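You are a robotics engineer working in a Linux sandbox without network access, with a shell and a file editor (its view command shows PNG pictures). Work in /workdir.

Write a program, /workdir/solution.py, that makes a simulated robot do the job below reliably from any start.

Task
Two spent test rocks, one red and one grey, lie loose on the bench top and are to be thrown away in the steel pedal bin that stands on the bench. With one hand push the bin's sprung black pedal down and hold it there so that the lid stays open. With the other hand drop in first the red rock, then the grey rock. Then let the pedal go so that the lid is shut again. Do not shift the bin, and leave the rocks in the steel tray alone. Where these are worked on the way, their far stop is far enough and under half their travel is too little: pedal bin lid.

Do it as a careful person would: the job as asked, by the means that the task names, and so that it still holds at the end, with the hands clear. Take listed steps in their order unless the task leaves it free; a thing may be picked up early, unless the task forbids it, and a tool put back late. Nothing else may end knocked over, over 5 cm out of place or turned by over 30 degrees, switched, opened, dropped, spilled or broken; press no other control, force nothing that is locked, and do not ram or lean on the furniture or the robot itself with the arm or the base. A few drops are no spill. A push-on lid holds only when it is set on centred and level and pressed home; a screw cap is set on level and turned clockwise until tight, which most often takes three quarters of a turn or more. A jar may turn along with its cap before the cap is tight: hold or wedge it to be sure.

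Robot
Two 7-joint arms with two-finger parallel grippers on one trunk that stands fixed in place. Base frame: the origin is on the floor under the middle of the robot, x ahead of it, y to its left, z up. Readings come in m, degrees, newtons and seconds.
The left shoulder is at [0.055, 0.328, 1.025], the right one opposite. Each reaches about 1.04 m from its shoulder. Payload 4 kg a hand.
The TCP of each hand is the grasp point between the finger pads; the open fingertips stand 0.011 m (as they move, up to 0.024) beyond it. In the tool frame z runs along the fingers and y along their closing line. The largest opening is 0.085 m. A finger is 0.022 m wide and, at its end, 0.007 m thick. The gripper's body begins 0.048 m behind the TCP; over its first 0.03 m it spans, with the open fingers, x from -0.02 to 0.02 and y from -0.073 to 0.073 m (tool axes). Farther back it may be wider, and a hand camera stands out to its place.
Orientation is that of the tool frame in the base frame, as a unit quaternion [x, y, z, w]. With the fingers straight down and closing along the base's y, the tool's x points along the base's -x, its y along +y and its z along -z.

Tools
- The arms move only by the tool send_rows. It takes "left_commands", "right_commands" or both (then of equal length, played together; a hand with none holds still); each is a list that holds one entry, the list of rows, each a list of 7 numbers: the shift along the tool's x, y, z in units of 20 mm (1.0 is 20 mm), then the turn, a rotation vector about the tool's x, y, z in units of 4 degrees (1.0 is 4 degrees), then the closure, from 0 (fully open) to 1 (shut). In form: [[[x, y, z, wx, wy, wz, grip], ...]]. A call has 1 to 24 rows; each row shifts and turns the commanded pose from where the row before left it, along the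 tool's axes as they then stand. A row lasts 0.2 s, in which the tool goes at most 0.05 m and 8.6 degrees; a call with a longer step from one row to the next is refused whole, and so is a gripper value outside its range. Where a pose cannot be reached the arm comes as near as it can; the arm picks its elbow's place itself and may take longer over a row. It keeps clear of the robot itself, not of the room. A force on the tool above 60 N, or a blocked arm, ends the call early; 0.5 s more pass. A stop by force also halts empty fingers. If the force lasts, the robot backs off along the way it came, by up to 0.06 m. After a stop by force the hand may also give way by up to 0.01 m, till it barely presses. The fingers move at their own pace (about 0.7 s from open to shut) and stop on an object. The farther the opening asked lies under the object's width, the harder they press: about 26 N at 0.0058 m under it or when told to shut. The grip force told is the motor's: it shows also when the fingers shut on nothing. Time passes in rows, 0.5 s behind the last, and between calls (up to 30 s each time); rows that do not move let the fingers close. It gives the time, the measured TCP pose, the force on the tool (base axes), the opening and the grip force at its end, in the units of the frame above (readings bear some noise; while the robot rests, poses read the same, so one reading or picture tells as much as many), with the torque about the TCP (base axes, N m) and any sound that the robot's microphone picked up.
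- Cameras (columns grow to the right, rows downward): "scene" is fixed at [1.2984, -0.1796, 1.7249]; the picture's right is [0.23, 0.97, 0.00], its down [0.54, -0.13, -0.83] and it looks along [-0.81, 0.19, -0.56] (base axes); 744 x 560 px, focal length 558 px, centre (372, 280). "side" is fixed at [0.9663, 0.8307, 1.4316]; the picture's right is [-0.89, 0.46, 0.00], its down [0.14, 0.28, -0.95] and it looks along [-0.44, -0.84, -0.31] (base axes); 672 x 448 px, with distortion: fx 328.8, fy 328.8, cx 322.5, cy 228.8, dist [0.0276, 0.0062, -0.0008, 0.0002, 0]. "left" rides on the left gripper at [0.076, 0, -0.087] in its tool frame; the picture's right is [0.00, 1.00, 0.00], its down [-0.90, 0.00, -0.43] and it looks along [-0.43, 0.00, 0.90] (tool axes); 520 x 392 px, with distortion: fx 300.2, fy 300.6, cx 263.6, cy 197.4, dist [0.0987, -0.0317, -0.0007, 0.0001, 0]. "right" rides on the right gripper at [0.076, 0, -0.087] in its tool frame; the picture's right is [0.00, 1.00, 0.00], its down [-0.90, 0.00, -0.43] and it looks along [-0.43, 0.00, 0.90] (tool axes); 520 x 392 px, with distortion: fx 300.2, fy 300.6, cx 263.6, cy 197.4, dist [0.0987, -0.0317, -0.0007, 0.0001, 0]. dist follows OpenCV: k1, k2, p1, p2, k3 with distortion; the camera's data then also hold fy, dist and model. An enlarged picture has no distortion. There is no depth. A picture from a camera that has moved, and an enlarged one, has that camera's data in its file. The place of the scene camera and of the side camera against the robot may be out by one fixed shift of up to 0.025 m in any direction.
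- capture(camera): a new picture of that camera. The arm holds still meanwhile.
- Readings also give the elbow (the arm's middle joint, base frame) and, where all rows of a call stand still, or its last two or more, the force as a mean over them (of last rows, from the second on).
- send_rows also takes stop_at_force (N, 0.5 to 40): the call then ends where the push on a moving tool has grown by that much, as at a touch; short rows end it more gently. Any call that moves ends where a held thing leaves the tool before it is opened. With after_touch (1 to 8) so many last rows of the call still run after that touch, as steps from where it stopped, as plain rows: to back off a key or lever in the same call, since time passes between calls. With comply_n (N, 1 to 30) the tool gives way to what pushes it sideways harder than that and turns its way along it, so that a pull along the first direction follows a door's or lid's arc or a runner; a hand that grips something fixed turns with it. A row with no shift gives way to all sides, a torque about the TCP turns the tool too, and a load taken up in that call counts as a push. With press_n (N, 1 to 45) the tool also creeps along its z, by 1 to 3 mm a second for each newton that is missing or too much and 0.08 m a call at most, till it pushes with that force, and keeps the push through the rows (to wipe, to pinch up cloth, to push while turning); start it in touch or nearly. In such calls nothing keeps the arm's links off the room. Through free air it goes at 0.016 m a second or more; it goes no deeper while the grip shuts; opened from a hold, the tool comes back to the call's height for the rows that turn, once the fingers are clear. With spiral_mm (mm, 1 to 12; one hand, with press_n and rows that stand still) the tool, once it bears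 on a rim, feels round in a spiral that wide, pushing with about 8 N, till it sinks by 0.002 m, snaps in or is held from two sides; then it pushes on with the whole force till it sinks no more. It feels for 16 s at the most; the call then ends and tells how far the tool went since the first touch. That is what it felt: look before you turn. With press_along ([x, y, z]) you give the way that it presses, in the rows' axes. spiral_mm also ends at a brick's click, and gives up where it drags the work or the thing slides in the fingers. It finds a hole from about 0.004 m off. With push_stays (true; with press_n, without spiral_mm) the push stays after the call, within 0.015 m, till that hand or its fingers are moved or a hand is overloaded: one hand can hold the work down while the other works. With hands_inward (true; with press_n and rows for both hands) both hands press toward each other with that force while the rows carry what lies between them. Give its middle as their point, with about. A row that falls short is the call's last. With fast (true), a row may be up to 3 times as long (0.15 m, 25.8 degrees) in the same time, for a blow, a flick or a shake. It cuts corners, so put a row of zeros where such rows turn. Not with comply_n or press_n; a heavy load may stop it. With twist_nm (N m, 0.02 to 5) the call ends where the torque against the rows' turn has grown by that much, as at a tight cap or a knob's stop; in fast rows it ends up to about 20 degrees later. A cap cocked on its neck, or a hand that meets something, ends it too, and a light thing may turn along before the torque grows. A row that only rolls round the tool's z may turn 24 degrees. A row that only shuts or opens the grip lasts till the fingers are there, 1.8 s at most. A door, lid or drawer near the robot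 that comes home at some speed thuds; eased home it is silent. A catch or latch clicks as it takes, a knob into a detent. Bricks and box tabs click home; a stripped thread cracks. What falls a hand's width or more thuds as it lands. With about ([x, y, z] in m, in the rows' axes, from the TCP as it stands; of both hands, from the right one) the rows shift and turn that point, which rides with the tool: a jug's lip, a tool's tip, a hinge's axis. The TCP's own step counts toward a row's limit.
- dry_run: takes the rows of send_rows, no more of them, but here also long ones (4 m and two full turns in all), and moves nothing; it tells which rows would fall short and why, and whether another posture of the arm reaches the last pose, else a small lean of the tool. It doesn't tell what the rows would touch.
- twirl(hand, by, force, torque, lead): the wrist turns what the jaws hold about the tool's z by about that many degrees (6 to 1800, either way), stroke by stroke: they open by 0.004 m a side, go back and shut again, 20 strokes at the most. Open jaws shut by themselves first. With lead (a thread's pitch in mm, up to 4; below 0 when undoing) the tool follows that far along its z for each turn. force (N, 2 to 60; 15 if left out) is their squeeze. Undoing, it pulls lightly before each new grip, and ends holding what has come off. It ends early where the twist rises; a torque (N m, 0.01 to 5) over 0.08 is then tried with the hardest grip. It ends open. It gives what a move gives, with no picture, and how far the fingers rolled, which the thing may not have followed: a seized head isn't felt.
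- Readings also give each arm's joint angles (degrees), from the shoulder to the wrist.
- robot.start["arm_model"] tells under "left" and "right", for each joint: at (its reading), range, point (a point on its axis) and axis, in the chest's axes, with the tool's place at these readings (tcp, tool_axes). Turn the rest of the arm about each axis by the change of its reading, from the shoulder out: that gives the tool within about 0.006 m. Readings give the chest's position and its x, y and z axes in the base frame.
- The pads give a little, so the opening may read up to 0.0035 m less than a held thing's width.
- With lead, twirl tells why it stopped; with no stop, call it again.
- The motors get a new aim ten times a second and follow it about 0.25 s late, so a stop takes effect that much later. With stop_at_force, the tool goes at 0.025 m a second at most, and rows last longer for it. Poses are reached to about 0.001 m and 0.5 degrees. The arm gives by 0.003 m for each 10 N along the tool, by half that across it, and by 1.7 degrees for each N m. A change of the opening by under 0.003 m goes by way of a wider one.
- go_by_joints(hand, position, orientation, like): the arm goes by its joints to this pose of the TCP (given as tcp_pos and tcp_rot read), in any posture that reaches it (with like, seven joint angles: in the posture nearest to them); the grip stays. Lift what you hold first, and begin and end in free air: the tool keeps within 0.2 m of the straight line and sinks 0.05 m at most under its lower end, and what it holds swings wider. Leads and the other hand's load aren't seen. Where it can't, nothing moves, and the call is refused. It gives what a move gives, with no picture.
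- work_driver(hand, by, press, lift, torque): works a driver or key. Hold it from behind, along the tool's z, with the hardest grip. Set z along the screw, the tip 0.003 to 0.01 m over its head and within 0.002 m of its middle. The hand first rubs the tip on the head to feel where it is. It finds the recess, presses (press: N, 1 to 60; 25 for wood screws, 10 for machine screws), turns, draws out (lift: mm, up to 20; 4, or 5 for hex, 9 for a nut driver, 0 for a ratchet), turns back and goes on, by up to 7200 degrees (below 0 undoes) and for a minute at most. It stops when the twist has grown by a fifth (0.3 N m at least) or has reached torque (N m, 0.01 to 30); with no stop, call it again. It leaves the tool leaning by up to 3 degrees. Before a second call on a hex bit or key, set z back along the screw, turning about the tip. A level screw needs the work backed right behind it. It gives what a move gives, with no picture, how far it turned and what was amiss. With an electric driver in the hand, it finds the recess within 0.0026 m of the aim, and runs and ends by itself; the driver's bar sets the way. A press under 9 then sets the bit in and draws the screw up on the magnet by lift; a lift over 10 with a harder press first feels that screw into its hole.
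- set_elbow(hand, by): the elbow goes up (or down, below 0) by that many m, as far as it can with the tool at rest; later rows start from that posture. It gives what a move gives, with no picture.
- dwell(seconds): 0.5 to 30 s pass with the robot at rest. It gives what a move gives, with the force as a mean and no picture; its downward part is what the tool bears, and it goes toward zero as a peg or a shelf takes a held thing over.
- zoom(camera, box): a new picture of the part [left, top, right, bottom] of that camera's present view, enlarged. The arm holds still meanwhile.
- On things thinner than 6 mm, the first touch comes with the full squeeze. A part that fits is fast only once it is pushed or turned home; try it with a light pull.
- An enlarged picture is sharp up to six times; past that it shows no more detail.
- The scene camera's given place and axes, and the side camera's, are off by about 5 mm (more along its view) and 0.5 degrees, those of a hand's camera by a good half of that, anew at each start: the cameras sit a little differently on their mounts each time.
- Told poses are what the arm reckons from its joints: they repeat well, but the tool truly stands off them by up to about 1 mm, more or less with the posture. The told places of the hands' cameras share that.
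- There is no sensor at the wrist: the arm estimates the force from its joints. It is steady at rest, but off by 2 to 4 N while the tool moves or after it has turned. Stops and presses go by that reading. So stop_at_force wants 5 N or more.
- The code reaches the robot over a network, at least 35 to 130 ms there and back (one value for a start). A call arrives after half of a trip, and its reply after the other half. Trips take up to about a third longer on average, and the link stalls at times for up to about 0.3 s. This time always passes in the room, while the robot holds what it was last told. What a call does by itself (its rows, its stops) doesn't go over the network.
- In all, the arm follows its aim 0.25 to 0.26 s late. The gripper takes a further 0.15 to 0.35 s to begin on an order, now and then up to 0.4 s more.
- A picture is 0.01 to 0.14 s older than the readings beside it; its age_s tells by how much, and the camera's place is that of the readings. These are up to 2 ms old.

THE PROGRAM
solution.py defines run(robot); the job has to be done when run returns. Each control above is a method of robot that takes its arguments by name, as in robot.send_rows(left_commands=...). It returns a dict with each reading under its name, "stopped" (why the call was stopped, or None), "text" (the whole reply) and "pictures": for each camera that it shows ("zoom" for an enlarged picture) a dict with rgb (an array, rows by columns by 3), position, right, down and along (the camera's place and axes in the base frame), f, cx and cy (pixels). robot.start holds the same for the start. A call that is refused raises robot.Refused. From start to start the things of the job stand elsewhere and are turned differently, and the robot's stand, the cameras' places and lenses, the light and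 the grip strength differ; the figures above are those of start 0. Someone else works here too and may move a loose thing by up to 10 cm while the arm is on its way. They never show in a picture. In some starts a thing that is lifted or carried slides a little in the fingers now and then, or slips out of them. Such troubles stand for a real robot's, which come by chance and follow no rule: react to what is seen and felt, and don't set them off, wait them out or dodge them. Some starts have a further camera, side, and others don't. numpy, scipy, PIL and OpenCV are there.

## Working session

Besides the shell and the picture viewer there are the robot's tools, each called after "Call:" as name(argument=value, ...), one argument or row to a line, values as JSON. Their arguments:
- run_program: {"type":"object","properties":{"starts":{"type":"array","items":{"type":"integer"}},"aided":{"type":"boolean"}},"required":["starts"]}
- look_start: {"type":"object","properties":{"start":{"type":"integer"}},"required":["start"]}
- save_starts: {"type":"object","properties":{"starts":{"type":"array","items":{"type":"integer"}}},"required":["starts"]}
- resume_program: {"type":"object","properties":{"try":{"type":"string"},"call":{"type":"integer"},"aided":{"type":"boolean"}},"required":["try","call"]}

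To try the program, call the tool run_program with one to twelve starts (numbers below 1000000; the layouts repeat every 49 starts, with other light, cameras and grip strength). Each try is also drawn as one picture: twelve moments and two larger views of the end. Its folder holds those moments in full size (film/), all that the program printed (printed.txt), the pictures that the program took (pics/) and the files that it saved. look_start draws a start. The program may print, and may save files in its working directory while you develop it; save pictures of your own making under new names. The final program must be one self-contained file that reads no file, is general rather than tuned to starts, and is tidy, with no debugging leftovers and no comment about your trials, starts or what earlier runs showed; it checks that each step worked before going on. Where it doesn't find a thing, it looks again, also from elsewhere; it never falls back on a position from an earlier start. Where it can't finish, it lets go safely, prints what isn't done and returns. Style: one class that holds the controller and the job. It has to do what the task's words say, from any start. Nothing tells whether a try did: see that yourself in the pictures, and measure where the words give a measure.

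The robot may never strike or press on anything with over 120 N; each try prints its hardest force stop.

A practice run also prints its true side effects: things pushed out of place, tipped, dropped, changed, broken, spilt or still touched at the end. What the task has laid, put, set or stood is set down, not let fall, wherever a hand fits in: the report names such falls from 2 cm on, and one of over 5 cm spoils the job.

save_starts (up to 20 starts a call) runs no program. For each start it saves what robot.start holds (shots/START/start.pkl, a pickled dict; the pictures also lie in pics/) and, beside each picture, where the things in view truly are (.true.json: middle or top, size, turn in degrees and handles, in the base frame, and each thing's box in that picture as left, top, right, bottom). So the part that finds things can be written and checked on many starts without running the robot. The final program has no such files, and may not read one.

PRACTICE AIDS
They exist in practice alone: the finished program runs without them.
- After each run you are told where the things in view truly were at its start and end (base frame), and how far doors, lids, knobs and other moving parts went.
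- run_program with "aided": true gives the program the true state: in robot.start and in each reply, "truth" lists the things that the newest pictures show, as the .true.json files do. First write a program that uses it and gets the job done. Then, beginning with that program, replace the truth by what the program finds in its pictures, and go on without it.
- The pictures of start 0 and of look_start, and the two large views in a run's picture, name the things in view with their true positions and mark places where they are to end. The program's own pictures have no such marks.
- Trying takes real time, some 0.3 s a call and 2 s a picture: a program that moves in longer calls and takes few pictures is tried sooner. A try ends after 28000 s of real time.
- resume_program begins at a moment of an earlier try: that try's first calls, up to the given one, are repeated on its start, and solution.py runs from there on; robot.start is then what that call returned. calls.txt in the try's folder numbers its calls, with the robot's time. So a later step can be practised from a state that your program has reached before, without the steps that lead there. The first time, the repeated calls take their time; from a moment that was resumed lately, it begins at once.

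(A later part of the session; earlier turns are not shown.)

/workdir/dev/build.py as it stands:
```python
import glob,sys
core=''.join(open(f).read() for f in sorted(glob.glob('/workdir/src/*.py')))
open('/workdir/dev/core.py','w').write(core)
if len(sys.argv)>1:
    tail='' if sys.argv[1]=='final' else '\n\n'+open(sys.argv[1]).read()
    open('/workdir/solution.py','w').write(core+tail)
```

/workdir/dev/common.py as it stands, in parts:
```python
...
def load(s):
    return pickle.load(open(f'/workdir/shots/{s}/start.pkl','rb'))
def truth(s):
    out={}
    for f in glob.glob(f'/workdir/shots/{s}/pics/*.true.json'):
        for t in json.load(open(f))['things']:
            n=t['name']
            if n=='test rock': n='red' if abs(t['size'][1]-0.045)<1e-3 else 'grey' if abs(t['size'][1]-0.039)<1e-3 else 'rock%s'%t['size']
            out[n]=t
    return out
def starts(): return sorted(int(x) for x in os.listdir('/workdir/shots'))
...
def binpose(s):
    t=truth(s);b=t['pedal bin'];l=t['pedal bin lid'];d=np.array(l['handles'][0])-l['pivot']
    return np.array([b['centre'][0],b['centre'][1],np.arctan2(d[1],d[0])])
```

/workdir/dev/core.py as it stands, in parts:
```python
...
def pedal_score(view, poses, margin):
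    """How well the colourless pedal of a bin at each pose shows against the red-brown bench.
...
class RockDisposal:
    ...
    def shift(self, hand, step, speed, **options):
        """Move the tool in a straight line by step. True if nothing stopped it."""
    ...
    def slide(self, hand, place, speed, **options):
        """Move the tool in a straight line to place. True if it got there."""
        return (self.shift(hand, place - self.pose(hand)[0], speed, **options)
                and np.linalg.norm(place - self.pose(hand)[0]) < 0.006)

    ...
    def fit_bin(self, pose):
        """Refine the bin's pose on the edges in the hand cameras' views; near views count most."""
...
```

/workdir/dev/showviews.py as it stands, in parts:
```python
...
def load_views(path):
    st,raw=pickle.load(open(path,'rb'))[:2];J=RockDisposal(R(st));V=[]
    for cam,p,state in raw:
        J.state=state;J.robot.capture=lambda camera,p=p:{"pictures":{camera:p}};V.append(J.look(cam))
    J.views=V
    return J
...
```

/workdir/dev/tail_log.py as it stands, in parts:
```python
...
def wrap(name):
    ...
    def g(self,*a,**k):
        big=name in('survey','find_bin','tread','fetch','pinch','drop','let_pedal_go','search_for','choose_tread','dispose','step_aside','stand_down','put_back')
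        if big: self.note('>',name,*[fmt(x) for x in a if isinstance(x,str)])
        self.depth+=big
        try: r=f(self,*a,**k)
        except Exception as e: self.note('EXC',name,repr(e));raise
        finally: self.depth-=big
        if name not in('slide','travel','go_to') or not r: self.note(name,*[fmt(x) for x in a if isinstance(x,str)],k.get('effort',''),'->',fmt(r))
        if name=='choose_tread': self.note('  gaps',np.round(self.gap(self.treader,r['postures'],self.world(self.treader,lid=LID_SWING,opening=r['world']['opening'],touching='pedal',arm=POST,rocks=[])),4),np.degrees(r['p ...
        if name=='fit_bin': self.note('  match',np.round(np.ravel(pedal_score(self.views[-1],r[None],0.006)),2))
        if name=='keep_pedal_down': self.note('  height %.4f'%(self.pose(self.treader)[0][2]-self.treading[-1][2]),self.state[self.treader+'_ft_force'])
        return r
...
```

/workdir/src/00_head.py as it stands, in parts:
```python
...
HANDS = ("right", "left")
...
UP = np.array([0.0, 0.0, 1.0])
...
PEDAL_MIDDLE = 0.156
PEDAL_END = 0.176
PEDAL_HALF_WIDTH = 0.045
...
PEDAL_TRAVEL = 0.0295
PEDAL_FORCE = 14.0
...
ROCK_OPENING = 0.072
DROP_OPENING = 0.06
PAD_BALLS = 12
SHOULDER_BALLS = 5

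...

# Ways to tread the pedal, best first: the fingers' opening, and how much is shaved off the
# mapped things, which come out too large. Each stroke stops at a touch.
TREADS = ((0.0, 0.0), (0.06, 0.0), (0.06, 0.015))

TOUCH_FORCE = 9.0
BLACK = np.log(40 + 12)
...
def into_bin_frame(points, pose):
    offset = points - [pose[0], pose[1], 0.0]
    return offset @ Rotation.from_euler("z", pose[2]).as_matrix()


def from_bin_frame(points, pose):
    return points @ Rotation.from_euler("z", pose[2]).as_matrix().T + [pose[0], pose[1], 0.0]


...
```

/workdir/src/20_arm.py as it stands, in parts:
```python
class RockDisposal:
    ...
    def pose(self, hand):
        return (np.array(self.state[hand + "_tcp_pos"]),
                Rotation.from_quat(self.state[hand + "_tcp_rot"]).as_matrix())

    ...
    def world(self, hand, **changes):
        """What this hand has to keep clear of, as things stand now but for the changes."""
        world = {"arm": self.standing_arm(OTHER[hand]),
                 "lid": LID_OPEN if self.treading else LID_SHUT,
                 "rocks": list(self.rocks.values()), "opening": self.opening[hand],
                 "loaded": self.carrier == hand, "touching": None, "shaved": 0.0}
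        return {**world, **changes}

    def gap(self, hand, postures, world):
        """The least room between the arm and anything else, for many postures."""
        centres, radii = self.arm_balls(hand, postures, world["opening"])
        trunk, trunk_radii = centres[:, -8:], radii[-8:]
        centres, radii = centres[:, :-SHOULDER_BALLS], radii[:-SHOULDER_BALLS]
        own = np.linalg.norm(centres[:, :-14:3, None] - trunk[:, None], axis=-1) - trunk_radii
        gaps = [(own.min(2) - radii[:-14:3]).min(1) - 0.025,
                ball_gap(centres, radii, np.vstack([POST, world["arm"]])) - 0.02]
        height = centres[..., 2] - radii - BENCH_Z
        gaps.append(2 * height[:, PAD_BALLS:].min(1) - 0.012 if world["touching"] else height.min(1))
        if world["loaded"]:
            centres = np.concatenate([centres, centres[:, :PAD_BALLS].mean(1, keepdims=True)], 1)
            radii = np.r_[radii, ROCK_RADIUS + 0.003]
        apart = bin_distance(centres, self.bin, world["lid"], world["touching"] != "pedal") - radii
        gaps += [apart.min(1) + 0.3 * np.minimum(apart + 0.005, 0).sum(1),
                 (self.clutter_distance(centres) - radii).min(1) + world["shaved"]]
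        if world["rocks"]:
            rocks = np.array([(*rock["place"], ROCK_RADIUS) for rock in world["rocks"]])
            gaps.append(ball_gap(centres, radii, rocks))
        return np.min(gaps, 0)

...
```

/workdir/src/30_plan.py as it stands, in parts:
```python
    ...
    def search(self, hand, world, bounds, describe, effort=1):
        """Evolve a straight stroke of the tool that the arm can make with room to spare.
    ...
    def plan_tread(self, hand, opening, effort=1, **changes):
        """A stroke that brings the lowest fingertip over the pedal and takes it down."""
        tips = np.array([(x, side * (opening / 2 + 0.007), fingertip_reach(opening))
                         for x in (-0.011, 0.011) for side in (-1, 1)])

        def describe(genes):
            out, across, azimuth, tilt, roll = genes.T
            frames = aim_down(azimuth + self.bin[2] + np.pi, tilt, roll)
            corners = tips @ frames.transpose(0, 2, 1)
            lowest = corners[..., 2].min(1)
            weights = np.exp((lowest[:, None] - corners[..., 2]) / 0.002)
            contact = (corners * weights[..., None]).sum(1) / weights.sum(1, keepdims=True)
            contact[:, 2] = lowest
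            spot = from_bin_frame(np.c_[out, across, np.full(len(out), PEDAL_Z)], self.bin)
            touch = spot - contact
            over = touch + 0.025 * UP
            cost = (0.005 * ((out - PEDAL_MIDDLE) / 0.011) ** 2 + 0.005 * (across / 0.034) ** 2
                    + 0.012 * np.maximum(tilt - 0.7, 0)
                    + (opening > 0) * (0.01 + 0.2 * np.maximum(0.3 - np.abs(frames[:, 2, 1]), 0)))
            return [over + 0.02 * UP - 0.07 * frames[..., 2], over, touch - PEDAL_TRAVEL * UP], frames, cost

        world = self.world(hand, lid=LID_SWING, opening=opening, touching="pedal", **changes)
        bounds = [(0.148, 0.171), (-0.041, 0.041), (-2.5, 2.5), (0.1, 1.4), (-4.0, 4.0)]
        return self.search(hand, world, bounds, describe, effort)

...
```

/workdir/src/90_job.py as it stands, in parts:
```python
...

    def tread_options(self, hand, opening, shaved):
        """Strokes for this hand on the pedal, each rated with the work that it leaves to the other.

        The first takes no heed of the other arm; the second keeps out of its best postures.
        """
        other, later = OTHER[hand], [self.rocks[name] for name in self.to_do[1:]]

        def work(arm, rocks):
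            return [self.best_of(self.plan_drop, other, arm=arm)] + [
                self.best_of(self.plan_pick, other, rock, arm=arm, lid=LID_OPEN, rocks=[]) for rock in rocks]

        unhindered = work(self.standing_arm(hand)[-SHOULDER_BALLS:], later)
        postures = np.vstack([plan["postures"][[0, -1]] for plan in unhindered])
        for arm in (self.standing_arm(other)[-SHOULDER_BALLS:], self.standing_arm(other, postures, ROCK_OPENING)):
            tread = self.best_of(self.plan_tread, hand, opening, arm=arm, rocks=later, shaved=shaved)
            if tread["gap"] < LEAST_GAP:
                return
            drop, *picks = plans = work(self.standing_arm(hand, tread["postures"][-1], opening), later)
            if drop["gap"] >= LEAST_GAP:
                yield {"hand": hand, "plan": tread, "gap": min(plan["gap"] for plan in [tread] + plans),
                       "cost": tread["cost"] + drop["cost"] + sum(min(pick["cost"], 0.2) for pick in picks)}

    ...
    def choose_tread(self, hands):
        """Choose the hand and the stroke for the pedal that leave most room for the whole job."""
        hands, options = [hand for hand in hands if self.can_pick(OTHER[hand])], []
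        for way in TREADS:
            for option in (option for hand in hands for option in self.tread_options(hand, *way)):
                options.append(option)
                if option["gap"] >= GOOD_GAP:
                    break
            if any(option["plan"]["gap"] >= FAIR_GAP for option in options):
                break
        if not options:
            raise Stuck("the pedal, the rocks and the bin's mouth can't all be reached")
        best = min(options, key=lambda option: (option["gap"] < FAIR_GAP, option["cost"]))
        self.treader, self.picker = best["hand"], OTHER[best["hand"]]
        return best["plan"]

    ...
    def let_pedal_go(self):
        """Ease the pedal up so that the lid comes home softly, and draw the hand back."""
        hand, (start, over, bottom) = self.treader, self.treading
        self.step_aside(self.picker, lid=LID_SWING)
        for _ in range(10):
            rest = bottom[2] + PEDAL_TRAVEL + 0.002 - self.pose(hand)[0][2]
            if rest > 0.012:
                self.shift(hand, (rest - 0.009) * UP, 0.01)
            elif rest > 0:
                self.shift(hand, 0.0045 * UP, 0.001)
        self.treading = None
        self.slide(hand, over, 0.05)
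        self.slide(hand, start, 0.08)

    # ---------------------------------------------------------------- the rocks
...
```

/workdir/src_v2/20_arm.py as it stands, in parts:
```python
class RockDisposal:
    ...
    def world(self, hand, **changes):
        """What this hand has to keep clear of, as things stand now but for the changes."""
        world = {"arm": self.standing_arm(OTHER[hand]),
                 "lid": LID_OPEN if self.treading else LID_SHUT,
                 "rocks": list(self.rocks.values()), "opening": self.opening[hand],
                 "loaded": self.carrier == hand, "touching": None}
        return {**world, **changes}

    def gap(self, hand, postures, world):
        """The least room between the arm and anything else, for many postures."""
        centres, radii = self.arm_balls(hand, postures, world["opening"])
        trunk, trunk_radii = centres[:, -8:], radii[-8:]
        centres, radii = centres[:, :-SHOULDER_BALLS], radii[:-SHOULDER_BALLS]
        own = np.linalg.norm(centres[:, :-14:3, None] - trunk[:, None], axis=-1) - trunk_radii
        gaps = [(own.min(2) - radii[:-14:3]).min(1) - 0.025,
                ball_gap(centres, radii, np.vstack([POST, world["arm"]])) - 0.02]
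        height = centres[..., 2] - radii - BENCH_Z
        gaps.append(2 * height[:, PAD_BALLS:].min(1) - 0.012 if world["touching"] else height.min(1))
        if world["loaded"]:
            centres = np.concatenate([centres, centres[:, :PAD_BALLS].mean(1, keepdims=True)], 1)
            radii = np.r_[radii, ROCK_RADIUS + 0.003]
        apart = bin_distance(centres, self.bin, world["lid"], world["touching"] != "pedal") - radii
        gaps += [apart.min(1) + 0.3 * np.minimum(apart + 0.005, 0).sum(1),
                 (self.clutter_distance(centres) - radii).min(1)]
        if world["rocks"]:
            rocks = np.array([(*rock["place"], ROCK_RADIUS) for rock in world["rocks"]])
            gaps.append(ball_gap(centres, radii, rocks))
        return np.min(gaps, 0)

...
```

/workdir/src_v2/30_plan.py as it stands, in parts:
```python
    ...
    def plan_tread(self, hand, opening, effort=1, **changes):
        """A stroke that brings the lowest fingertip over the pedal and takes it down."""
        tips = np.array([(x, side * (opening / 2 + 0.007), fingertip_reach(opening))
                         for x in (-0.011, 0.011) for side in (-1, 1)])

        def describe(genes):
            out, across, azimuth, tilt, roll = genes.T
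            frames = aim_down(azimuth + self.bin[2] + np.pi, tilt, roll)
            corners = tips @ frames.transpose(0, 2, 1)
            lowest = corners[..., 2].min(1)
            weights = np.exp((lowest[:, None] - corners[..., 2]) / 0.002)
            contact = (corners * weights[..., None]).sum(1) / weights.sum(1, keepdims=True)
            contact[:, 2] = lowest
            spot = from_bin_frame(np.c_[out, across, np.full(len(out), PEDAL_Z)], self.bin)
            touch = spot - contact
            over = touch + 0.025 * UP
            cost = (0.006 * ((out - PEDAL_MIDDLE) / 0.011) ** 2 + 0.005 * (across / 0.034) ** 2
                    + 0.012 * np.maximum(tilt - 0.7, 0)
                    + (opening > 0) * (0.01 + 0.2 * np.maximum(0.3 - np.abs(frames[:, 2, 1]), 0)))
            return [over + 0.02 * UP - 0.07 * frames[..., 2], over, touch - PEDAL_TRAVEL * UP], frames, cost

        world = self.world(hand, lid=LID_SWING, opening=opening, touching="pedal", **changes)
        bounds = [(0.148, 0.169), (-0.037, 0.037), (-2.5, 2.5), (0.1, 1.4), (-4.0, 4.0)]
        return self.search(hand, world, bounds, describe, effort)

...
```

```bash
cd /workdir/dev && python3 -c "
from common import *
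for s in starts():
    p=binpose(s); b=np.degrees(p[2]); rel=(b-np.degrees(np.arctan2(p[1],p[0]))+180)%360-180
    print(s,np.round(p[:2],3),round(b),'rel',round(rel), 'r %.2f'%np.hypot(*p[:2]))
"; cat bench.py; cat new.txt | cut -c1-200; python3 -c "
from common import *
for k,v in truth(35).items(): print(k,v.get('centre'),v.get('size'),v.get('turn'))
"
```

```text
0 [ 0.708 -0.168] -168 rel -155 r 0.73
1 [ 0.624 -0.212] -133 rel -115 r 0.66
2 [ 0.646 -0.197] 79 rel 96 r 0.68
3 [ 0.67  -0.344] -90 rel -63 r 0.75
4 [ 0.383 -0.66 ] 166 rel -134 r 0.76
5 [ 0.731 -0.042] 104 rel 108 r 0.73
6 [ 0.729 -0.05 ] -90 rel -86 r 0.73
7 [ 0.714 -0.007] 176 rel 177 r 0.71
8 [ 0.714 -0.133] 176 rel -173 r 0.73
9 [ 0.673 -0.192] 174 rel -170 r 0.70
10 [ 0.674 -0.255] -165 rel -144 r 0.72
11 [ 0.72  -0.279] -90 rel -69 r 0.77
12 [ 0.681 -0.083] 96 rel 103 r 0.69
13 [ 0.638 -0.206] -97 rel -80 r 0.67
14 [0.624 0.059] -115 rel -120 r 0.63
15 [ 0.67  -0.249] -90 rel -70 r 0.71
16 [ 0.738 -0.15 ] -90 rel -79 r 0.75
17 [ 0.738 -0.176] 122 rel 136 r 0.76
18 [ 0.608 -0.15 ] -90 rel -76 r 0.63
19 [ 0.678 -0.28 ] -45 rel -22 r 0.73
20 [ 0.626 -0.216] 133 rel 152 r 0.66
21 [ 0.614 -0.1  ] -90 rel -81 r 0.62
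22 [ 0.737 -0.132] -176 rel -166 r 0.75
23 [ 0.713 -0.1  ] -90 rel -82 r 0.72
24 [ 0.625 -0.204] -178 rel -160 r 0.66
25 [ 0.685 -0.274] -8 rel 14 r 0.74
26 [ 0.689 -0.225] 57 rel 75 r 0.72
27 [ 0.647 -0.171] -66 rel -51 r 0.67
28 [ 0.579 -0.1  ] -90 rel -80 r 0.59
29 [ 0.675 -0.221] -6 rel 12 r 0.71
30 [ 0.682 -0.151] 30 rel 43 r 0.70
31 [ 0.688 -0.078] -150 rel -143 r 0.69
32 [ 0.62 -0.32] -90 rel -63 r 0.70
33 [ 0.694 -0.193] -115 rel -100 r 0.72
34 [ 0.64 -0.23] 29 rel 49 r 0.68
35 [ 0.745 -0.149] 6 rel 18 r 0.76
36 [ 0.672 -0.002] -172 rel -172 r 0.67
37 [ 0.765 -0.071] 78 rel 84 r 0.77
38 [ 0.719 -0.288] 77 rel 99 r 0.77
import sys,importlib,time,os
from hmap import *
import core
def cached(d):
    f='cache/%s.pkl'%d.split('/')[-1]
    if not os.path.exists(f):
        J=surveyed(d);st=pickle.load(open(d+'/views.pkl','rb'))
        pickle.dump((st[0],st[1][0][2],J.bin,J.rocks,J.clutter,J.inland,J.floor),open(f,'wb'))
    st,state,b,rocks,cl,inl,fl=pickle.load(open(f,'rb'))
    J=RockDisposal(R(st));J.state=dict(state);J.bin,J.rocks,J.clutter,J.inland,J.floor=b,rocks,cl,inl,fl
    return J
def put(J,h,q,op=None):
    p,f,_,_=J.forward(h,q[None]);J.state[h+'_joint angles']=np.degrees(q);J.state[h+'_tcp_pos']=p[0];J.state[h+'_tcp_rot']=Rotation.from_matrix(f[0]).as_quat()
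    if op is not None: J.state[h+'_gripper_width']=op;J.opening[h]=op
def go(J,h,q):
    w=J.world(h);path=J.route(h,J.joints(h),q,w)
    if path is None: put(J,h,q);return 'NOROUTE'
    Q=np.vstack([J.between(a,b) for a,b in zip(path,path[1:])]);P=J.forward(h,Q)[0]
    n=sum(len(J.legs(h,a,b,w)) for a,b in zip(path,path[1:]));put(J,h,q)
    s='%d/%.1f'%(n,np.linalg.norm(np.diff(P,axis=0),axis=1).sum())
    if w['loaded']: s+=' z%.2f e%.2f'%(P[:,2].max(),J.edge_distance(P).min())
    return s
def plan_all(d):
    J=cached(d);t=time.process_time();o=[]
    if len(J.rocks)<2: return 'rocks missing'
    try: tp=J.choose_tread(HANDS)
    except Stuck as e: return str(e)
    T,P=J.treader,J.picker;early=J.barred('red',tp)
    o.append('%s%s %.3f'%(T[0],'o' if tp['world']['opening'] else '',tp['gap']))
    def tread():
        put(J,T,J.joints(T),tp['world']['opening']);o.append('T(%s)'%go(J,T,tp['postures'][0]));put(J,T,tp['postures'][-1]);J.treading=True
    for n in ROCKS:
        if n=='red' and not early: tread()
        put(J,P,J.joints(P),ROCK_OPENING);pp=J.best_of(J.plan_pick,P,J.rocks[n]);o.append('pick %.3f (%s)'%(pp['gap'],go(J,P,pp['postures'][0])))
        J.rocks.pop(n);J.carrier=P;put(J,P,J.joints(P),.04)
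        if n=='red' and early:
            way=np.vstack([np.linspace(J.joints(T),tp['postures'][0],4),tp['postures'][-1]]);ch=dict(arm=J.standing_arm(T,way),lid=LID_SWING)
            if J.gap(P,J.joints(P)[None],J.world(P,**ch))[0]<=.04: o.append('aside(%s)'%go(J,P,J.plan_aside(P,**ch)['postures'][0]))
            tread()
        dp=J.best_of(J.plan_drop,P);o.append('drop %.3f r%.3f (%s)'%(dp['gap'],np.hypot(*dp['genes'][:2]),go(J,P,dp['postures'][0])));J.carrier=None
    return ' '.join(o)+' %.0fs'%(time.process_time()-t)
if __name__=='__main__':
    os.makedirs('cache',exist_ok=True)
    D={}
    for d in sorted(glob.glob('../runs/009_start*')+glob.glob('../runs/01[0-3]_start*')):
        if os.path.exists(d+'/views.pkl'): D[int(d.split('start')[1])%49]=d
    ks=sorted(D)[int(sys.argv[1])::2] if len(sys.argv)==2 else list(map(int,sys.argv[2:]))
    for k in ks: print('%2d'%k,plan_all(D[k]),flush=True)
 0 r 0.025 T(5/0.5) pick 0.064 (4/0.5) drop 0.036 r0.021 (2/0.6 z1.22 e0.03) pick 0.050 (3/0.6) drop 0.037 r0.033 (3/0.6 z1.22 e0.20) 7s
 1 r 0.024 T(3/0.5) pick 0.064 (4/0.5) drop 0.024 r0.050 (5/0.5 z1.19 e0.07) pick 0.064 (4/1.1) drop 0.028 r0.019 (5/0.8 z1.24 e0.09) 10s
 2 r 0.027 pick 0.063 (4/0.5) aside(1/0.3 z0.91 e0.12) T(6/0.9) drop 0.034 r0.020 (3/0.7 z1.22 e0.12) pick 0.042 (4/0.6) drop 0.031 r0.014 (4/0.7 z1.23 e0.21) 8s
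 3 r 0.025 T(5/0.6) pick 0.055 (5/0.8) drop 0.029 r0.077 (6/0.5 z1.20 e0.07) pick 0.047 (5/0.9) drop 0.029 r0.070 (4/0.6 z1.22 e0.07) 10s
 4 r 0.020 T(5/0.8) pick 0.056 (2/0.9) drop 0.032 r0.060 (4/0.5 z1.22 e0.11) pick 0.059 (4/0.5) drop 0.035 r0.058 (4/0.6 z1.22 e0.11) 8s
 5 r 0.028 pick 0.062 (4/0.5) aside(1/0.2 z0.92 e0.08) T(6/1.1) drop 0.030 r0.030 (5/0.6 z1.22 e0.17) pick 0.064 (4/0.6) drop 0.040 r0.031 (2/0.6 z1.21 e0.12) 7s
 6 r 0.024 T(3/0.6) pick 0.047 (4/0.6) drop 0.031 r0.040 (9/0.5 z1.20 e0.11) pick 0.064 (4/0.8) drop 0.035 r0.048 (10/0.7 z1.21 e0.06) 10s
 7 r 0.025 T(5/0.6) pick 0.064 (4/0.5) drop 0.040 r0.027 (4/0.5 z1.21 e0.12) pick 0.042 (4/0.6) drop 0.028 r0.013 (4/0.6 z1.23 e0.15) 7s
 8 r 0.026 T(4/0.5) pick 0.064 (4/0.5) drop 0.039 r0.023 (2/0.6 z1.22 e0.05) pick 0.063 (3/0.8) drop 0.037 r0.015 (3/0.7 z1.23 e0.17) 7s
 9 r 0.029 T(7/0.5) pick 0.022 (5/0.6) drop 0.036 r0.015 (3/0.6 z1.23 e0.19) pick 0.060 (3/0.9) drop 0.041 r0.026 (3/0.7 z1.21 e0.17) 7s
10 r 0.028 T(2/0.4) pick 0.064 (5/0.5) drop 0.036 r0.021 (5/0.7 z1.24 e0.02) pick 0.040 (4/0.8) drop 0.035 r0.023 (5/0.7 z1.21 e0.11) 7s
11 r 0.026 T(3/0.6) pick 0.037 (5/0.8) drop 0.027 r0.054 (7/0.7 z1.22 e0.08) pick 0.064 (4/1.2) drop 0.021 r0.047 (8/1.0 z1.21 e0.08) 9s
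12 r 0.024 pick 0.048 (4/0.7) aside(2/0.4 z0.90 e0.08) T(8/0.9) drop 0.033 r0.024 (4/0.6 z1.22 e0.15) pick 0.022 (5/0.6) drop 0.034 r0.027 (3/0.7 z1.23 e0.18) 8s
13 r 0.025 T(4/0.5) pick 0.063 (5/0.6) drop 0.030 r0.044 (5/0.6 z1.21 e0.01) pick 0.064 (6/1.5) drop 0.034 r0.045 (7/0.6 z1.23 e0.12) 9s
14 r 0.025 T(6/0.5) pick 0.034 (3/0.5) drop 0.029 r0.044 (8/0.7 z1.19 e0.06) pick 0.064 (5/1.4) drop 0.032 r0.043 (6/0.6 z1.20 e0.04) 11s
15 r 0.025 T(3/0.5) pick 0.034 (5/0.7) drop 0.033 r0.054 (10/1.0 z1.21 e0.01) pick 0.064 (5/0.8) drop 0.018 r0.040 (4/0.7 z1.20 e0.09) 13s
16 r 0.025 T(3/0.6) pick 0.035 (5/0.7) drop 0.033 r0.044 (6/0.8 z1.38 e0.04) pick 0.062 (5/1.4) drop 0.028 r0.031 (6/0.8 z1.21 e-0.09) 15s
17 r 0.025 T(4/0.6) pick 0.037 (4/0.5) drop 0.042 r0.021 (4/0.7 z1.21 e0.02) pick 0.064 (3/0.7) drop 0.042 r0.019 (3/0.7 z1.21 e0.09) 7s
18 r 0.025 T(3/0.5) pick 0.034 (4/0.7) drop 0.022 r0.042 (6/0.6 z1.22 e0.01) pick 0.064 (6/1.3) drop 0.026 r0.043 (6/1.0 z1.19 e-0.04) 16s
19 r 0.029 T(4/0.7) pick 0.063 (5/0.5) drop -0.003 r0.076 (6/0.7 z1.18 e0.06) pick 0.054 (5/1.3) drop 0.002 r0.072 (3/0.5 z1.17 e0.21) 28s
20 r 0.025 pick 0.038 (4/0.6) aside(1/0.2 z0.91 e0.07) T(5/0.7) drop 0.034 r0.016 (4/0.5 z1.22 e0.15) pick 0.053 (3/0.6) drop 0.032 r0.028 (5/0.7 z1.21 e0.04) 7s
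21 r 0.024 pick 0.016 (6/0.6) aside(3/0.2 z0.91 e0.13) T(4/0.5) drop 0.026 r0.038 (5/1.2 z1.50 e0.07) pick 0.049 (8/1.6) drop 0.040 r0.042 (7/1.1 z1.49 e0.15) 17s
22 r 0.025 T(5/0.5) pick 0.064 (4/0.6) drop 0.034 r0.018 (5/0.7 z1.22 e0.14) pick 0.064 (5/0.6) drop 0.044 r0.028 (3/0.6 z1.21 e0.15) 7s
23 r 0.025 T(4/0.5) pick 0.029 (4/0.6) drop 0.039 r0.045 (6/1.1 z1.50 e0.01) pick 0.032 (6/1.1) drop 0.022 r0.038 (9/0.9 z1.19 e-0.08) 16s
24 r 0.027 pick 0.027 (6/0.7) aside(2/0.2 z0.94 e0.02) T(7/0.5) drop 0.030 r0.008 (4/0.4 z1.21 e0.09) pick 0.064 (4/0.7) drop 0.032 r0.033 (6/0.8 z1.23 e0.14) 8s
25 r 0.010 T(8/0.7) pick 0.023 (8/0.7) drop 0.024 r0.057 (5/0.7 z1.25 e0.25) pick 0.064 (4/0.8) drop 0.019 r0.053 (10/1.2 z1.21 e0.10) 24s
26 r 0.025 pick 0.026 (3/0.8) aside(3/0.3 z0.91 e0.14) T(3/0.8) drop 0.048 r0.040 (3/0.6 z1.22 e0.14) pick 0.062 (3/0.6) drop 0.039 r0.030 (3/0.6 z1.21 e0.03) 7s
27 r 0.026 T(3/0.6) pick 0.055 (4/0.6) drop 0.029 r0.070 (4/0.6 z1.22 e0.07) pick 0.063 (7/2.0) drop 0.023 r0.068 (8/0.8 z1.19 e0.06) 11s
28 r 0.023 T(3/0.5) pick 0.036 (3/0.5) drop 0.037 r0.041 (8/1.1 z1.43 e0.09) pick 0.064 (5/1.4) drop 0.030 r0.034 (7/1.4 z1.53 e0.08) 16s
29 r 0.012 T(5/0.8) pick 0.041 (4/0.6) drop 0.026 r0.048 (7/0.5 z1.21 e0.18) pick 0.049 (5/0.5) drop 0.016 r0.047 (6/1.0 z1.22 e0.23) 19s
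30 r 0.012 T(8/1.1) pick 0.041 (4/0.5) drop 0.037 r0.035 (5/0.8 z1.21 e0.03) pick 0.063 (4/0.7) drop 0.034 r0.034 (4/0.7 z1.24 e0.11) 18s
31 r 0.025 T(5/0.5) pick 0.054 (4/0.6) drop 0.036 r0.009 (5/0.6 z1.22 e0.09) pick 0.063 (4/0.8) drop 0.031 r0.010 (4/0.7 z1.23 e0.14) 6s
32 r 0.027 T(4/0.5) pick 0.064 (5/0.6) drop 0.031 r0.065 (4/0.5 z1.22 e0.02) pick 0.064 (3/0.7) drop 0.021 r0.060 (8/0.6 z1.21 e0.07) 9s
33 r 0.023 T(3/0.5) pick 0.041 (3/0.5) drop 0.037 r0.041 (6/0.6 z1.21 e0.12) pick 0.064 (4/0.7) drop 0.038 r0.043 (4/0.7 z1.22 e0.08) 7s
34 r 0.019 pick 0.063 (4/0.5) aside(1/0.2 z0.91 e0.18) T(8/1.5) drop 0.027 r0.027 (5/0.8 z1.21 e0.19) pick 0.032 (3/0.8) drop 0.037 r0.040 (7/1.4 z1.23 e0.20) 9s
35 the pedal and the bin's mouth can't both be reached
36 r 0.025 T(3/0.6) pick 0.060 (4/0.6) drop 0.035 r0.028 (5/0.5 z1.21 e-0.00) pick 0.064 (5/1.4) drop 0.028 r0.042 (6/0.6 z1.23 e0.15) 8s
37 r -0.004 pick 0.027 (4/0.6) aside(2/0.3 z0.92 e0.11) T(9/1.4) drop 0.035 r0.020 (5/0.6 z1.21 e0.12) pick 0.047 (4/0.7) drop 0.043 r0.035 (4/0.6 z1.21 e0.20) 23s
38 l 0.011 pick 0.063 (4/0.7) aside(3/0.4 z0.93 e0.09) T(7/1.1) drop 0.033 r0.005 (5/0.6 z1.19 e0.07) pick 0.042 (3/0.5) drop 0.046 r0.034 (4/0.6 z1.24 e0.21) 31s
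pedal bin lid [0.746, -0.149, 1.138] None None
red [0.634, 0.034, 0.789] [0.048, 0.045, 0.028] None
pedal bin [0.745, -0.149, 0.947] [0.25, 0.25, 0.345] None
grey [0.533, 0.138, 0.789] [0.049, 0.039, 0.029] None
```

View /workdir/shots/35/pics/000_scene.png

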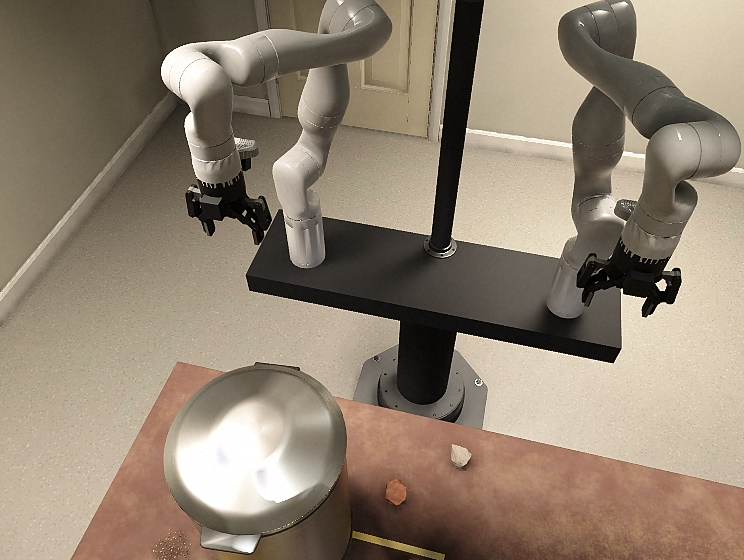

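```bash
cd /workdir && rm -rf src_v3 && cp -r src src_v3 && python3 - <<'E'
import re
def sub(f,a,b):
    s=open(f).read(); assert s.count(a)==1,(f,a,s.count(a)); open(f,'w').write(s.replace(a,b))
sub('src/00_head.py','''# Ways to tread the pedal, best first: the fingers' opening, and how much is shaved off the
# mapped things, which come out too large. Each stroke stops at a touch.
TREADS = ((0.0, 0.0), (0.06, 0.0), (0.06, 0.015))

''','')
sub('src/00_head.py','DROP_OPENING = 0.06\n','DROP_OPENING = 0.06\nTREAD_OPENINGS = (0.0, 0.06)\n')
sub('src/20_arm.py',''' "touching": None, "shaved": 0.0}''',''' "touching": None}''')
sub('src/20_arm.py','''.min(1) + world["shaved"]]''','''.min(1)]''')
sub('src/30_plan.py','[(0.148, 0.171), (-0.041, 0.041),','[(0.148, 0.169), (-0.037, 0.037),')
sub('src/90_job.py','def tread_options(self, hand, opening, shaved):','def tread_options(self, hand, opening):')
sub('src/90_job.py',', rocks=later, shaved=shaved)',', rocks=later)')
sub('src/90_job.py','''for way in TREADS:
            for option in (option for hand in hands for option in self.tread_options(hand, *way)):''','''for opening in TREAD_OPENINGS:
            for option in (option for hand in hands for option in self.tread_options(hand, opening)):''')
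sub('dev/tail_log.py',",r['world']['shaved'])",")")
E
grep -h "height" runs/01[35]_start*/log.txt | awk '{print $4,$5,$6,$7,$8}' | head -40; cat dev/hmap.py | head -40; cat runs/013_start32/calls.txt | sed -n 25,75p | cut -c1-200
```

```text
-0.0027 [-5.1, -0.2, 15.6] 
-0.0027 [-5.1, -0.2, 15.6] 
-0.0025 [-3.8, -0.5, 15.4] 
-0.0025 [-4.2, -1.1, 15.4] 
-0.0025 [-4.6, -0.4, 14.3] 
-0.0028 [-3.2, 0.5, 15.3] 
-0.0028 [-3.2, 0.5, 15.3] 
-0.0029 [-2.6, -1.0, 16.2] 
-0.0029 [-2.5, -0.8, 15.7] 
-0.0029 [-2.0, -0.6, 14.8] 
-0.0023 [-4.7, -0.6, 17.2] 
-0.0023 [-4.7, -0.6, 17.2] 
-0.0023 [-3.4, -1.9, 17.5] 
-0.0023 [-4.1, 0.2, 16.7] 
-0.0023 [-3.7, 0.0, 16.0] 
-0.0007 [-7.2, 0.9, 15.3] 
-0.0007 [-7.2, 0.9, 15.3] 
-0.0007 [-4.9, 0.6, 15.1] 
-0.0008 [-4.0, 0.1, 14.6] 
-0.0008 [-3.9, -0.3, 15.6] 
-0.0008 [-2.8, 0.5, 15.1] 
-0.0008 [-2.2, -1.1, 16.6] 
-0.0008 [-1.7, -1.5, 16.6] 
-0.0008 [0.8, -1.6, 15.7] 
-0.0029 [-1.2, 0.8, 14.6] 
-0.0029 [-1.2, 0.8, 14.6] 
-0.0030 [-1.1, 1.2, 14.5] 
-0.0030 [-0.9, 0.9, 14.1] 
-0.0031 [-0.6, 0.7, 16.3] 
-0.0027 [-5.4, -0.2, 14.7] 
-0.0027 [-5.4, -0.2, 14.7] 
-0.0028 [-1.9, -0.6, 14.6] 
-0.0028 [-2.3, 0.1, 15.2] 
-0.0027 [-4.2, 1.1, 16.3] 
-0.0024 [-0.4, -3.0, 15.0] 
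-0.0025 [-1.4, -2.1, 16.2] 
-0.0025 [-1.4, -1.2, 16.7] 
-0.0027 [-0.8, -0.7, 17.4] 
-0.0014 [-5.3, 0.9, 14.4] 
-0.0014 [-5.3, 0.9, 14.4] 
from showviews import *
from drop19 import parts
import glob,re
def surveyed(d):
    J=load_views(d+'/views.pkl');s=int(d.split('start')[1])%49
    n=len(J.views)
    try:
        L=open(d+'/log.txt').read().split(' survey  ->')[0];n=len(re.findall(r'look \w+ #',L))
    except Exception: pass
    J.all=J.views;J.views=[v for v in J.views[:n] if v['camera'] in HANDS]
    J.state=pickle.load(open(d+'/views.pkl','rb'))[1][0][2]
    J.bin=J.fit_bin(binpose(s));J.outline_bench()
    J.rocks={n:r for n in ROCKS if (r:=J.find_rock(n,J.views))}
    J.map_clutter();return J
def draw(J,plans=(),box=(.55,1.1,-.5,.35),k=12):
    im=cv2.applyColorMap((J.height*15).astype(np.uint8),cv2.COLORMAP_JET);im[J.height==0]=255;im[(J.height==0)&(J.inland<0)]=190
    im=cv2.resize(im,None,fx=k,fy=k,interpolation=0);c=lambda p:(int((p[1]+1.055)*100*k),int((p[0]+.005)*100*k))
    cv2.circle(im,c(J.bin),int(12.5*k),(0,0,0));cv2.polylines(im,[np.array([c(from_bin_frame(np.array([x,y,0]),J.bin)) for x,y in((.128,-.045),(.176,-.045),(.176,.045),(.128,.045))])],True,(0,0,0),2)
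    for r in J.rocks.values(): cv2.circle(im,c(r['place']),int(2.4*k),(0,0,255),2)
    for h,p in plans:
        C,R=J.arm_balls(h,p['postures'][-1:],p['world']['opening']);d=J.clutter_distance(C[0])-R
        for q,r,e in zip(C[0],R,d): cv2.circle(im,c(q),int(r*100*k),(255,0,255) if e<.008 else (0,120,0),1)
    a,b=c((box[0],box[2])),c((box[1],box[3]))
    return im[a[1]:b[1],a[0]:b[0]]
if __name__=='__main__':
    ims=[]
    for d in sys.argv[1:]:
        J=surveyed(d);P=[]
        for h in HANDS:
            ps=[J.plan_tread(h,op,3,arm=POST,rocks=[]) for op in(0.,.085)]
            for p in ps: print(d,h,p['world']['opening'],'gap %.4f cost %.3f'%(p['gap'],p['cost']),p['genes'].round(3))
            p=min(ps,key=lambda p:p['cost'])
            if p['gap']>-.1: P.append((h,p))
        ims.append(draw(J,P,k=9))
    cv2.imwrite('a.png',np.hstack(ims))
25 36.7 s go_by_joints
26 37.7 s go_by_joints
27 37.8 s capture
28 41.4 s go_by_joints
29 42.5 s go_by_joints
30 45.8 s go_by_joints
31 46.9 s go_by_joints
32 47.8 s go_by_joints
33 48.0 s capture
34 51.2 s go_by_joints
35 53.3 s go_by_joints
36 55.5 s go_by_joints
37 56.4 s go_by_joints
38 58.5 s go_by_joints
39 59.5 s go_by_joints
40 59.6 s capture
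41 67.4 s send_rows
42 69.2 s go_by_joints
43 70.2 s go_by_joints
44 72.0 s go_by_joints
45 73.0 s go_by_joints
46 73.1 s capture
47 77.9 s send_rows
48 82.3 s send_rows
49 83.3 s send_rows
50 84.2 s send_rows
51 85.0 s send_rows
52 85.8 s send_rows
53 86.6 s send_rows
54 88.7 s send_rows
55 91.1 s go_by_joints
56 91.3 s capture
57 94.4 s send_rows
58 94.6 s capture
59 97.3 s send_rows
60 99.3 s send_rows
61 100.7 s send_rows
62 103.5 s send_rows
63 109.1 s go_by_joints
64 110.9 s go_by_joints
65 111.9 s go_by_joints
66 113.5 s go_by_joints
67 114.5 s go_by_joints
68 115.5 s go_by_joints
69 117.4 s go_by_joints
70 118.5 s go_by_joints
71 119.9 s go_by_joints
72 120.9 s go_by_joints
73 123.2 s go_by_joints
74 124.1 s go_by_joints
75 125.1 s go_by_joints
```

```bash
cd /workdir && python3 - <<'E'
def sub(f,a,b):
    s=open(f).read(); assert s.count(a)==1,(f,a,s.count(a)); open(f,'w').write(s.replace(a,b))
sub('src/90_job.py','''        for _ in range(10):
            rest = bottom[2] + PEDAL_TRAVEL + 0.002 - self.pose(hand)[0][2]
            if rest > 0.012:
                self.shift(hand, (rest - 0.009) * UP, 0.01)
            elif rest > 0:
                self.shift(hand, 0.0045 * UP, 0.001)
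        self.treading = None
        self.slide(hand, over, 0.05)
        self.slide(hand, start, 0.08)
''','''        on_pedal = self.state[hand + "_ft_force"][2] > 0.3 * PEDAL_FORCE
        for _ in range(10):
            rest = bottom[2] + PEDAL_TRAVEL + 0.002 - self.pose(hand)[0][2]
            if on_pedal and rest > 0:
                rise, speed = (rest - 0.009, 0.01) if rest > 0.012 else (0.0045, 0.001)
                on_pedal = self.shift(hand, rise * UP, speed)
        self.treading = None
        if on_pedal:
            self.slide(hand, over, 0.05)
        else:  # a fingertip beside the pedal may be caught under its edge
            self.shift(hand, -0.03 * self.pose(hand)[1][:, 2], 0.025, stop_at_force=TOUCH_FORCE)
        self.slide(hand, start, 0.08)
''')
E
python3 dev/build.py dev/tail_log.py; cat dev/showviews.py | head -30; ls runs | cut -c1-3 | uniq -c
```

```text
import sys,pickle,cv2,numpy as np
from common import *
from core import *
class R:
    def __init__(s,st): s.start=st
def load_views(path):
    st,raw=pickle.load(open(path,'rb'))[:2];J=RockDisposal(R(st));V=[]
    for cam,p,state in raw:
        J.state=state;J.robot.capture=lambda camera,p=p:{"pictures":{camera:p}};V.append(J.look(cam))
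    J.views=V
    return J
if __name__=='__main__':
    rows=[]
    for f in sys.argv[1:]:
        J=load_views(f+'/views.pkl');ims=[]
        for v in J.views[4:]:
            im=v['rgb'][:,:,::-1].copy();m=(v['robot']<5).astype(np.uint8)
            cv2.drawContours(im,cv2.findContours(m,cv2.RETR_LIST,cv2.CHAIN_APPROX_NONE)[0],-1,(0,255,0),1)
            ims.append(cv2.resize(im,(273,206),interpolation=cv2.INTER_AREA))
        ims+=[ims[0]*0]*(7-len(ims));rows.append(np.hstack(ims[:7]))
    cv2.imwrite('/workdir/dev/a.png',np.vstack(rows))
      1 003
      1 004
      3 005
     12 006
     12 007
      1 008
      4 009
     12 010
     12 011
     12 012
      8 013
      1 014
      6 015
      1 016
      1 017
      1 018
      1 019
      1 020
      1 021
      3 022
```

```bash
cd /workdir/dev && cat > bias.py <<'E'
import sys,glob,re,core
from showviews import *
D=[d for d in sorted(glob.glob('../runs/01[0-35]_start*')) if os.path.exists(d+'/views.pkl') and 'start87' not in d][int(sys.argv[1])::2]
out={}
for d in D:
    L=open(d+'/log.txt').read()
    if '> tread' not in L: continue
    m=re.search(r'look (\w+) #(\d+)',L.split('> tread')[1])
    if not m: continue
    k=int(m[2]);n=len(re.findall(r'look \w+ #',L.split(' survey  ->')[0]))
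    J=load_views(d+'/views.pkl');V=J.views;J.views=[v for v in V[:n] if v['camera'] in HANDS]+[V[k]]
    T=binpose(int(d.split('start')[1])%49)
    for end,half in((.176,.045),(.174,.045),(.172,.045),(.174,.044),(.174,.046)):
        core.PEDAL_END,core.PEDAL_HALF_WIDTH=end,half
        p=J.fit_bin(T);e=into_bin_frame(from_bin_frame(np.array([.16,0,0]),p),T)-[.16,0,0]
        out.setdefault((end,half),[]).append((e[0],e[1],pedal_score(V[k],p[None],.003)[0][0]))
pickle.dump(out,open('bias%s.pkl'%sys.argv[1],'wb'))
E
export OMP_NUM_THREADS=1 OPENBLAS_NUM_THREADS=1; (python3 bias.py 0 & python3 bias.py 1; wait); python3 -c "
import pickle,numpy as np
a,b=[pickle.load(open('bias%d.pkl'%i,'rb')) for i in(0,1)]
for k in a:
    x=np.array(a[k]+b[k]);print(k,len(x),(x.mean(0)*1e3).round(1),(x.std(0)*1e3).round(1),(np.abs(x).max(0)*1e3).round(1))"
```

```text
(0.176, 0.045) 45 [-2.200e+00  3.000e-01  8.734e+02] [  1.5   2.  122.9] [   5.     5.3 1000. ]
(0.174, 0.045) 45 [-9.000e-01  4.000e-01  8.788e+02] [  1.5   2.1 124.4] [   3.3    5.6 1000. ]
(0.172, 0.045) 45 [4.000e-01 3.000e-01 8.696e+02] [  1.6   2.1 126.6] [   4.9    5.1 1000. ]
(0.174, 0.044) 45 [-8.00e-01  5.00e-01  8.48e+02] [  1.6   2.3 119.4] [   3.5    6.2 1000. ]
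(0.174, 0.046) 45 [-9.000e-01  4.000e-01  8.669e+02] [  1.6   2.  131.4] [   3.3    4.9 1000. ]
```

```bash
cd /workdir && sed -i 's/^PEDAL_END = 0.176/PEDAL_END = 0.174/' src/00_head.py && sed -i 's/(0.148, 0.169), (-0.037, 0.037)/(0.148, 0.168), (-0.037, 0.037)/' src/30_plan.py && python3 dev/build.py dev/tail_log.py && cd dev && python3 - <<'E'
import glob,re
from common import *
for d in sorted(glob.glob('../runs/0*_start*')):
    if not os.path.exists(d+'/log.txt'): continue
    s=int(d.split('start')[1]);T=truth(s%49);L=open(d+'/log.txt').read()
    for n in('red','grey'):
        P=np.array(re.findall(r'find_rock %s  -> rock \[(.*), (.*)\]'%n,L),float)
        if len(P) and n in T:
            e=np.linalg.norm(P-T[n]['centre'][:2],axis=1)
            if e.max()>.012: print(d,n,e.round(3))
E
ls ../runs/013_start32; cat ../runs/013_start32/printed.txt
```

```text
../runs/010_start26 red [0.002 0.004 0.004 0.01  0.011 0.007 0.006 0.039]
../runs/011_start13 grey [0.006 0.003 0.003 0.162 0.163 0.163 0.171 0.168 0.177 0.166 0.174]
../runs/012_start20 grey [0.003 0.004 0.013]
calls.txt
film
film.png
log.txt
pics
printed.txt
solution.py
views.pkl
Done: both rocks are in the bin and its lid is shut.
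```

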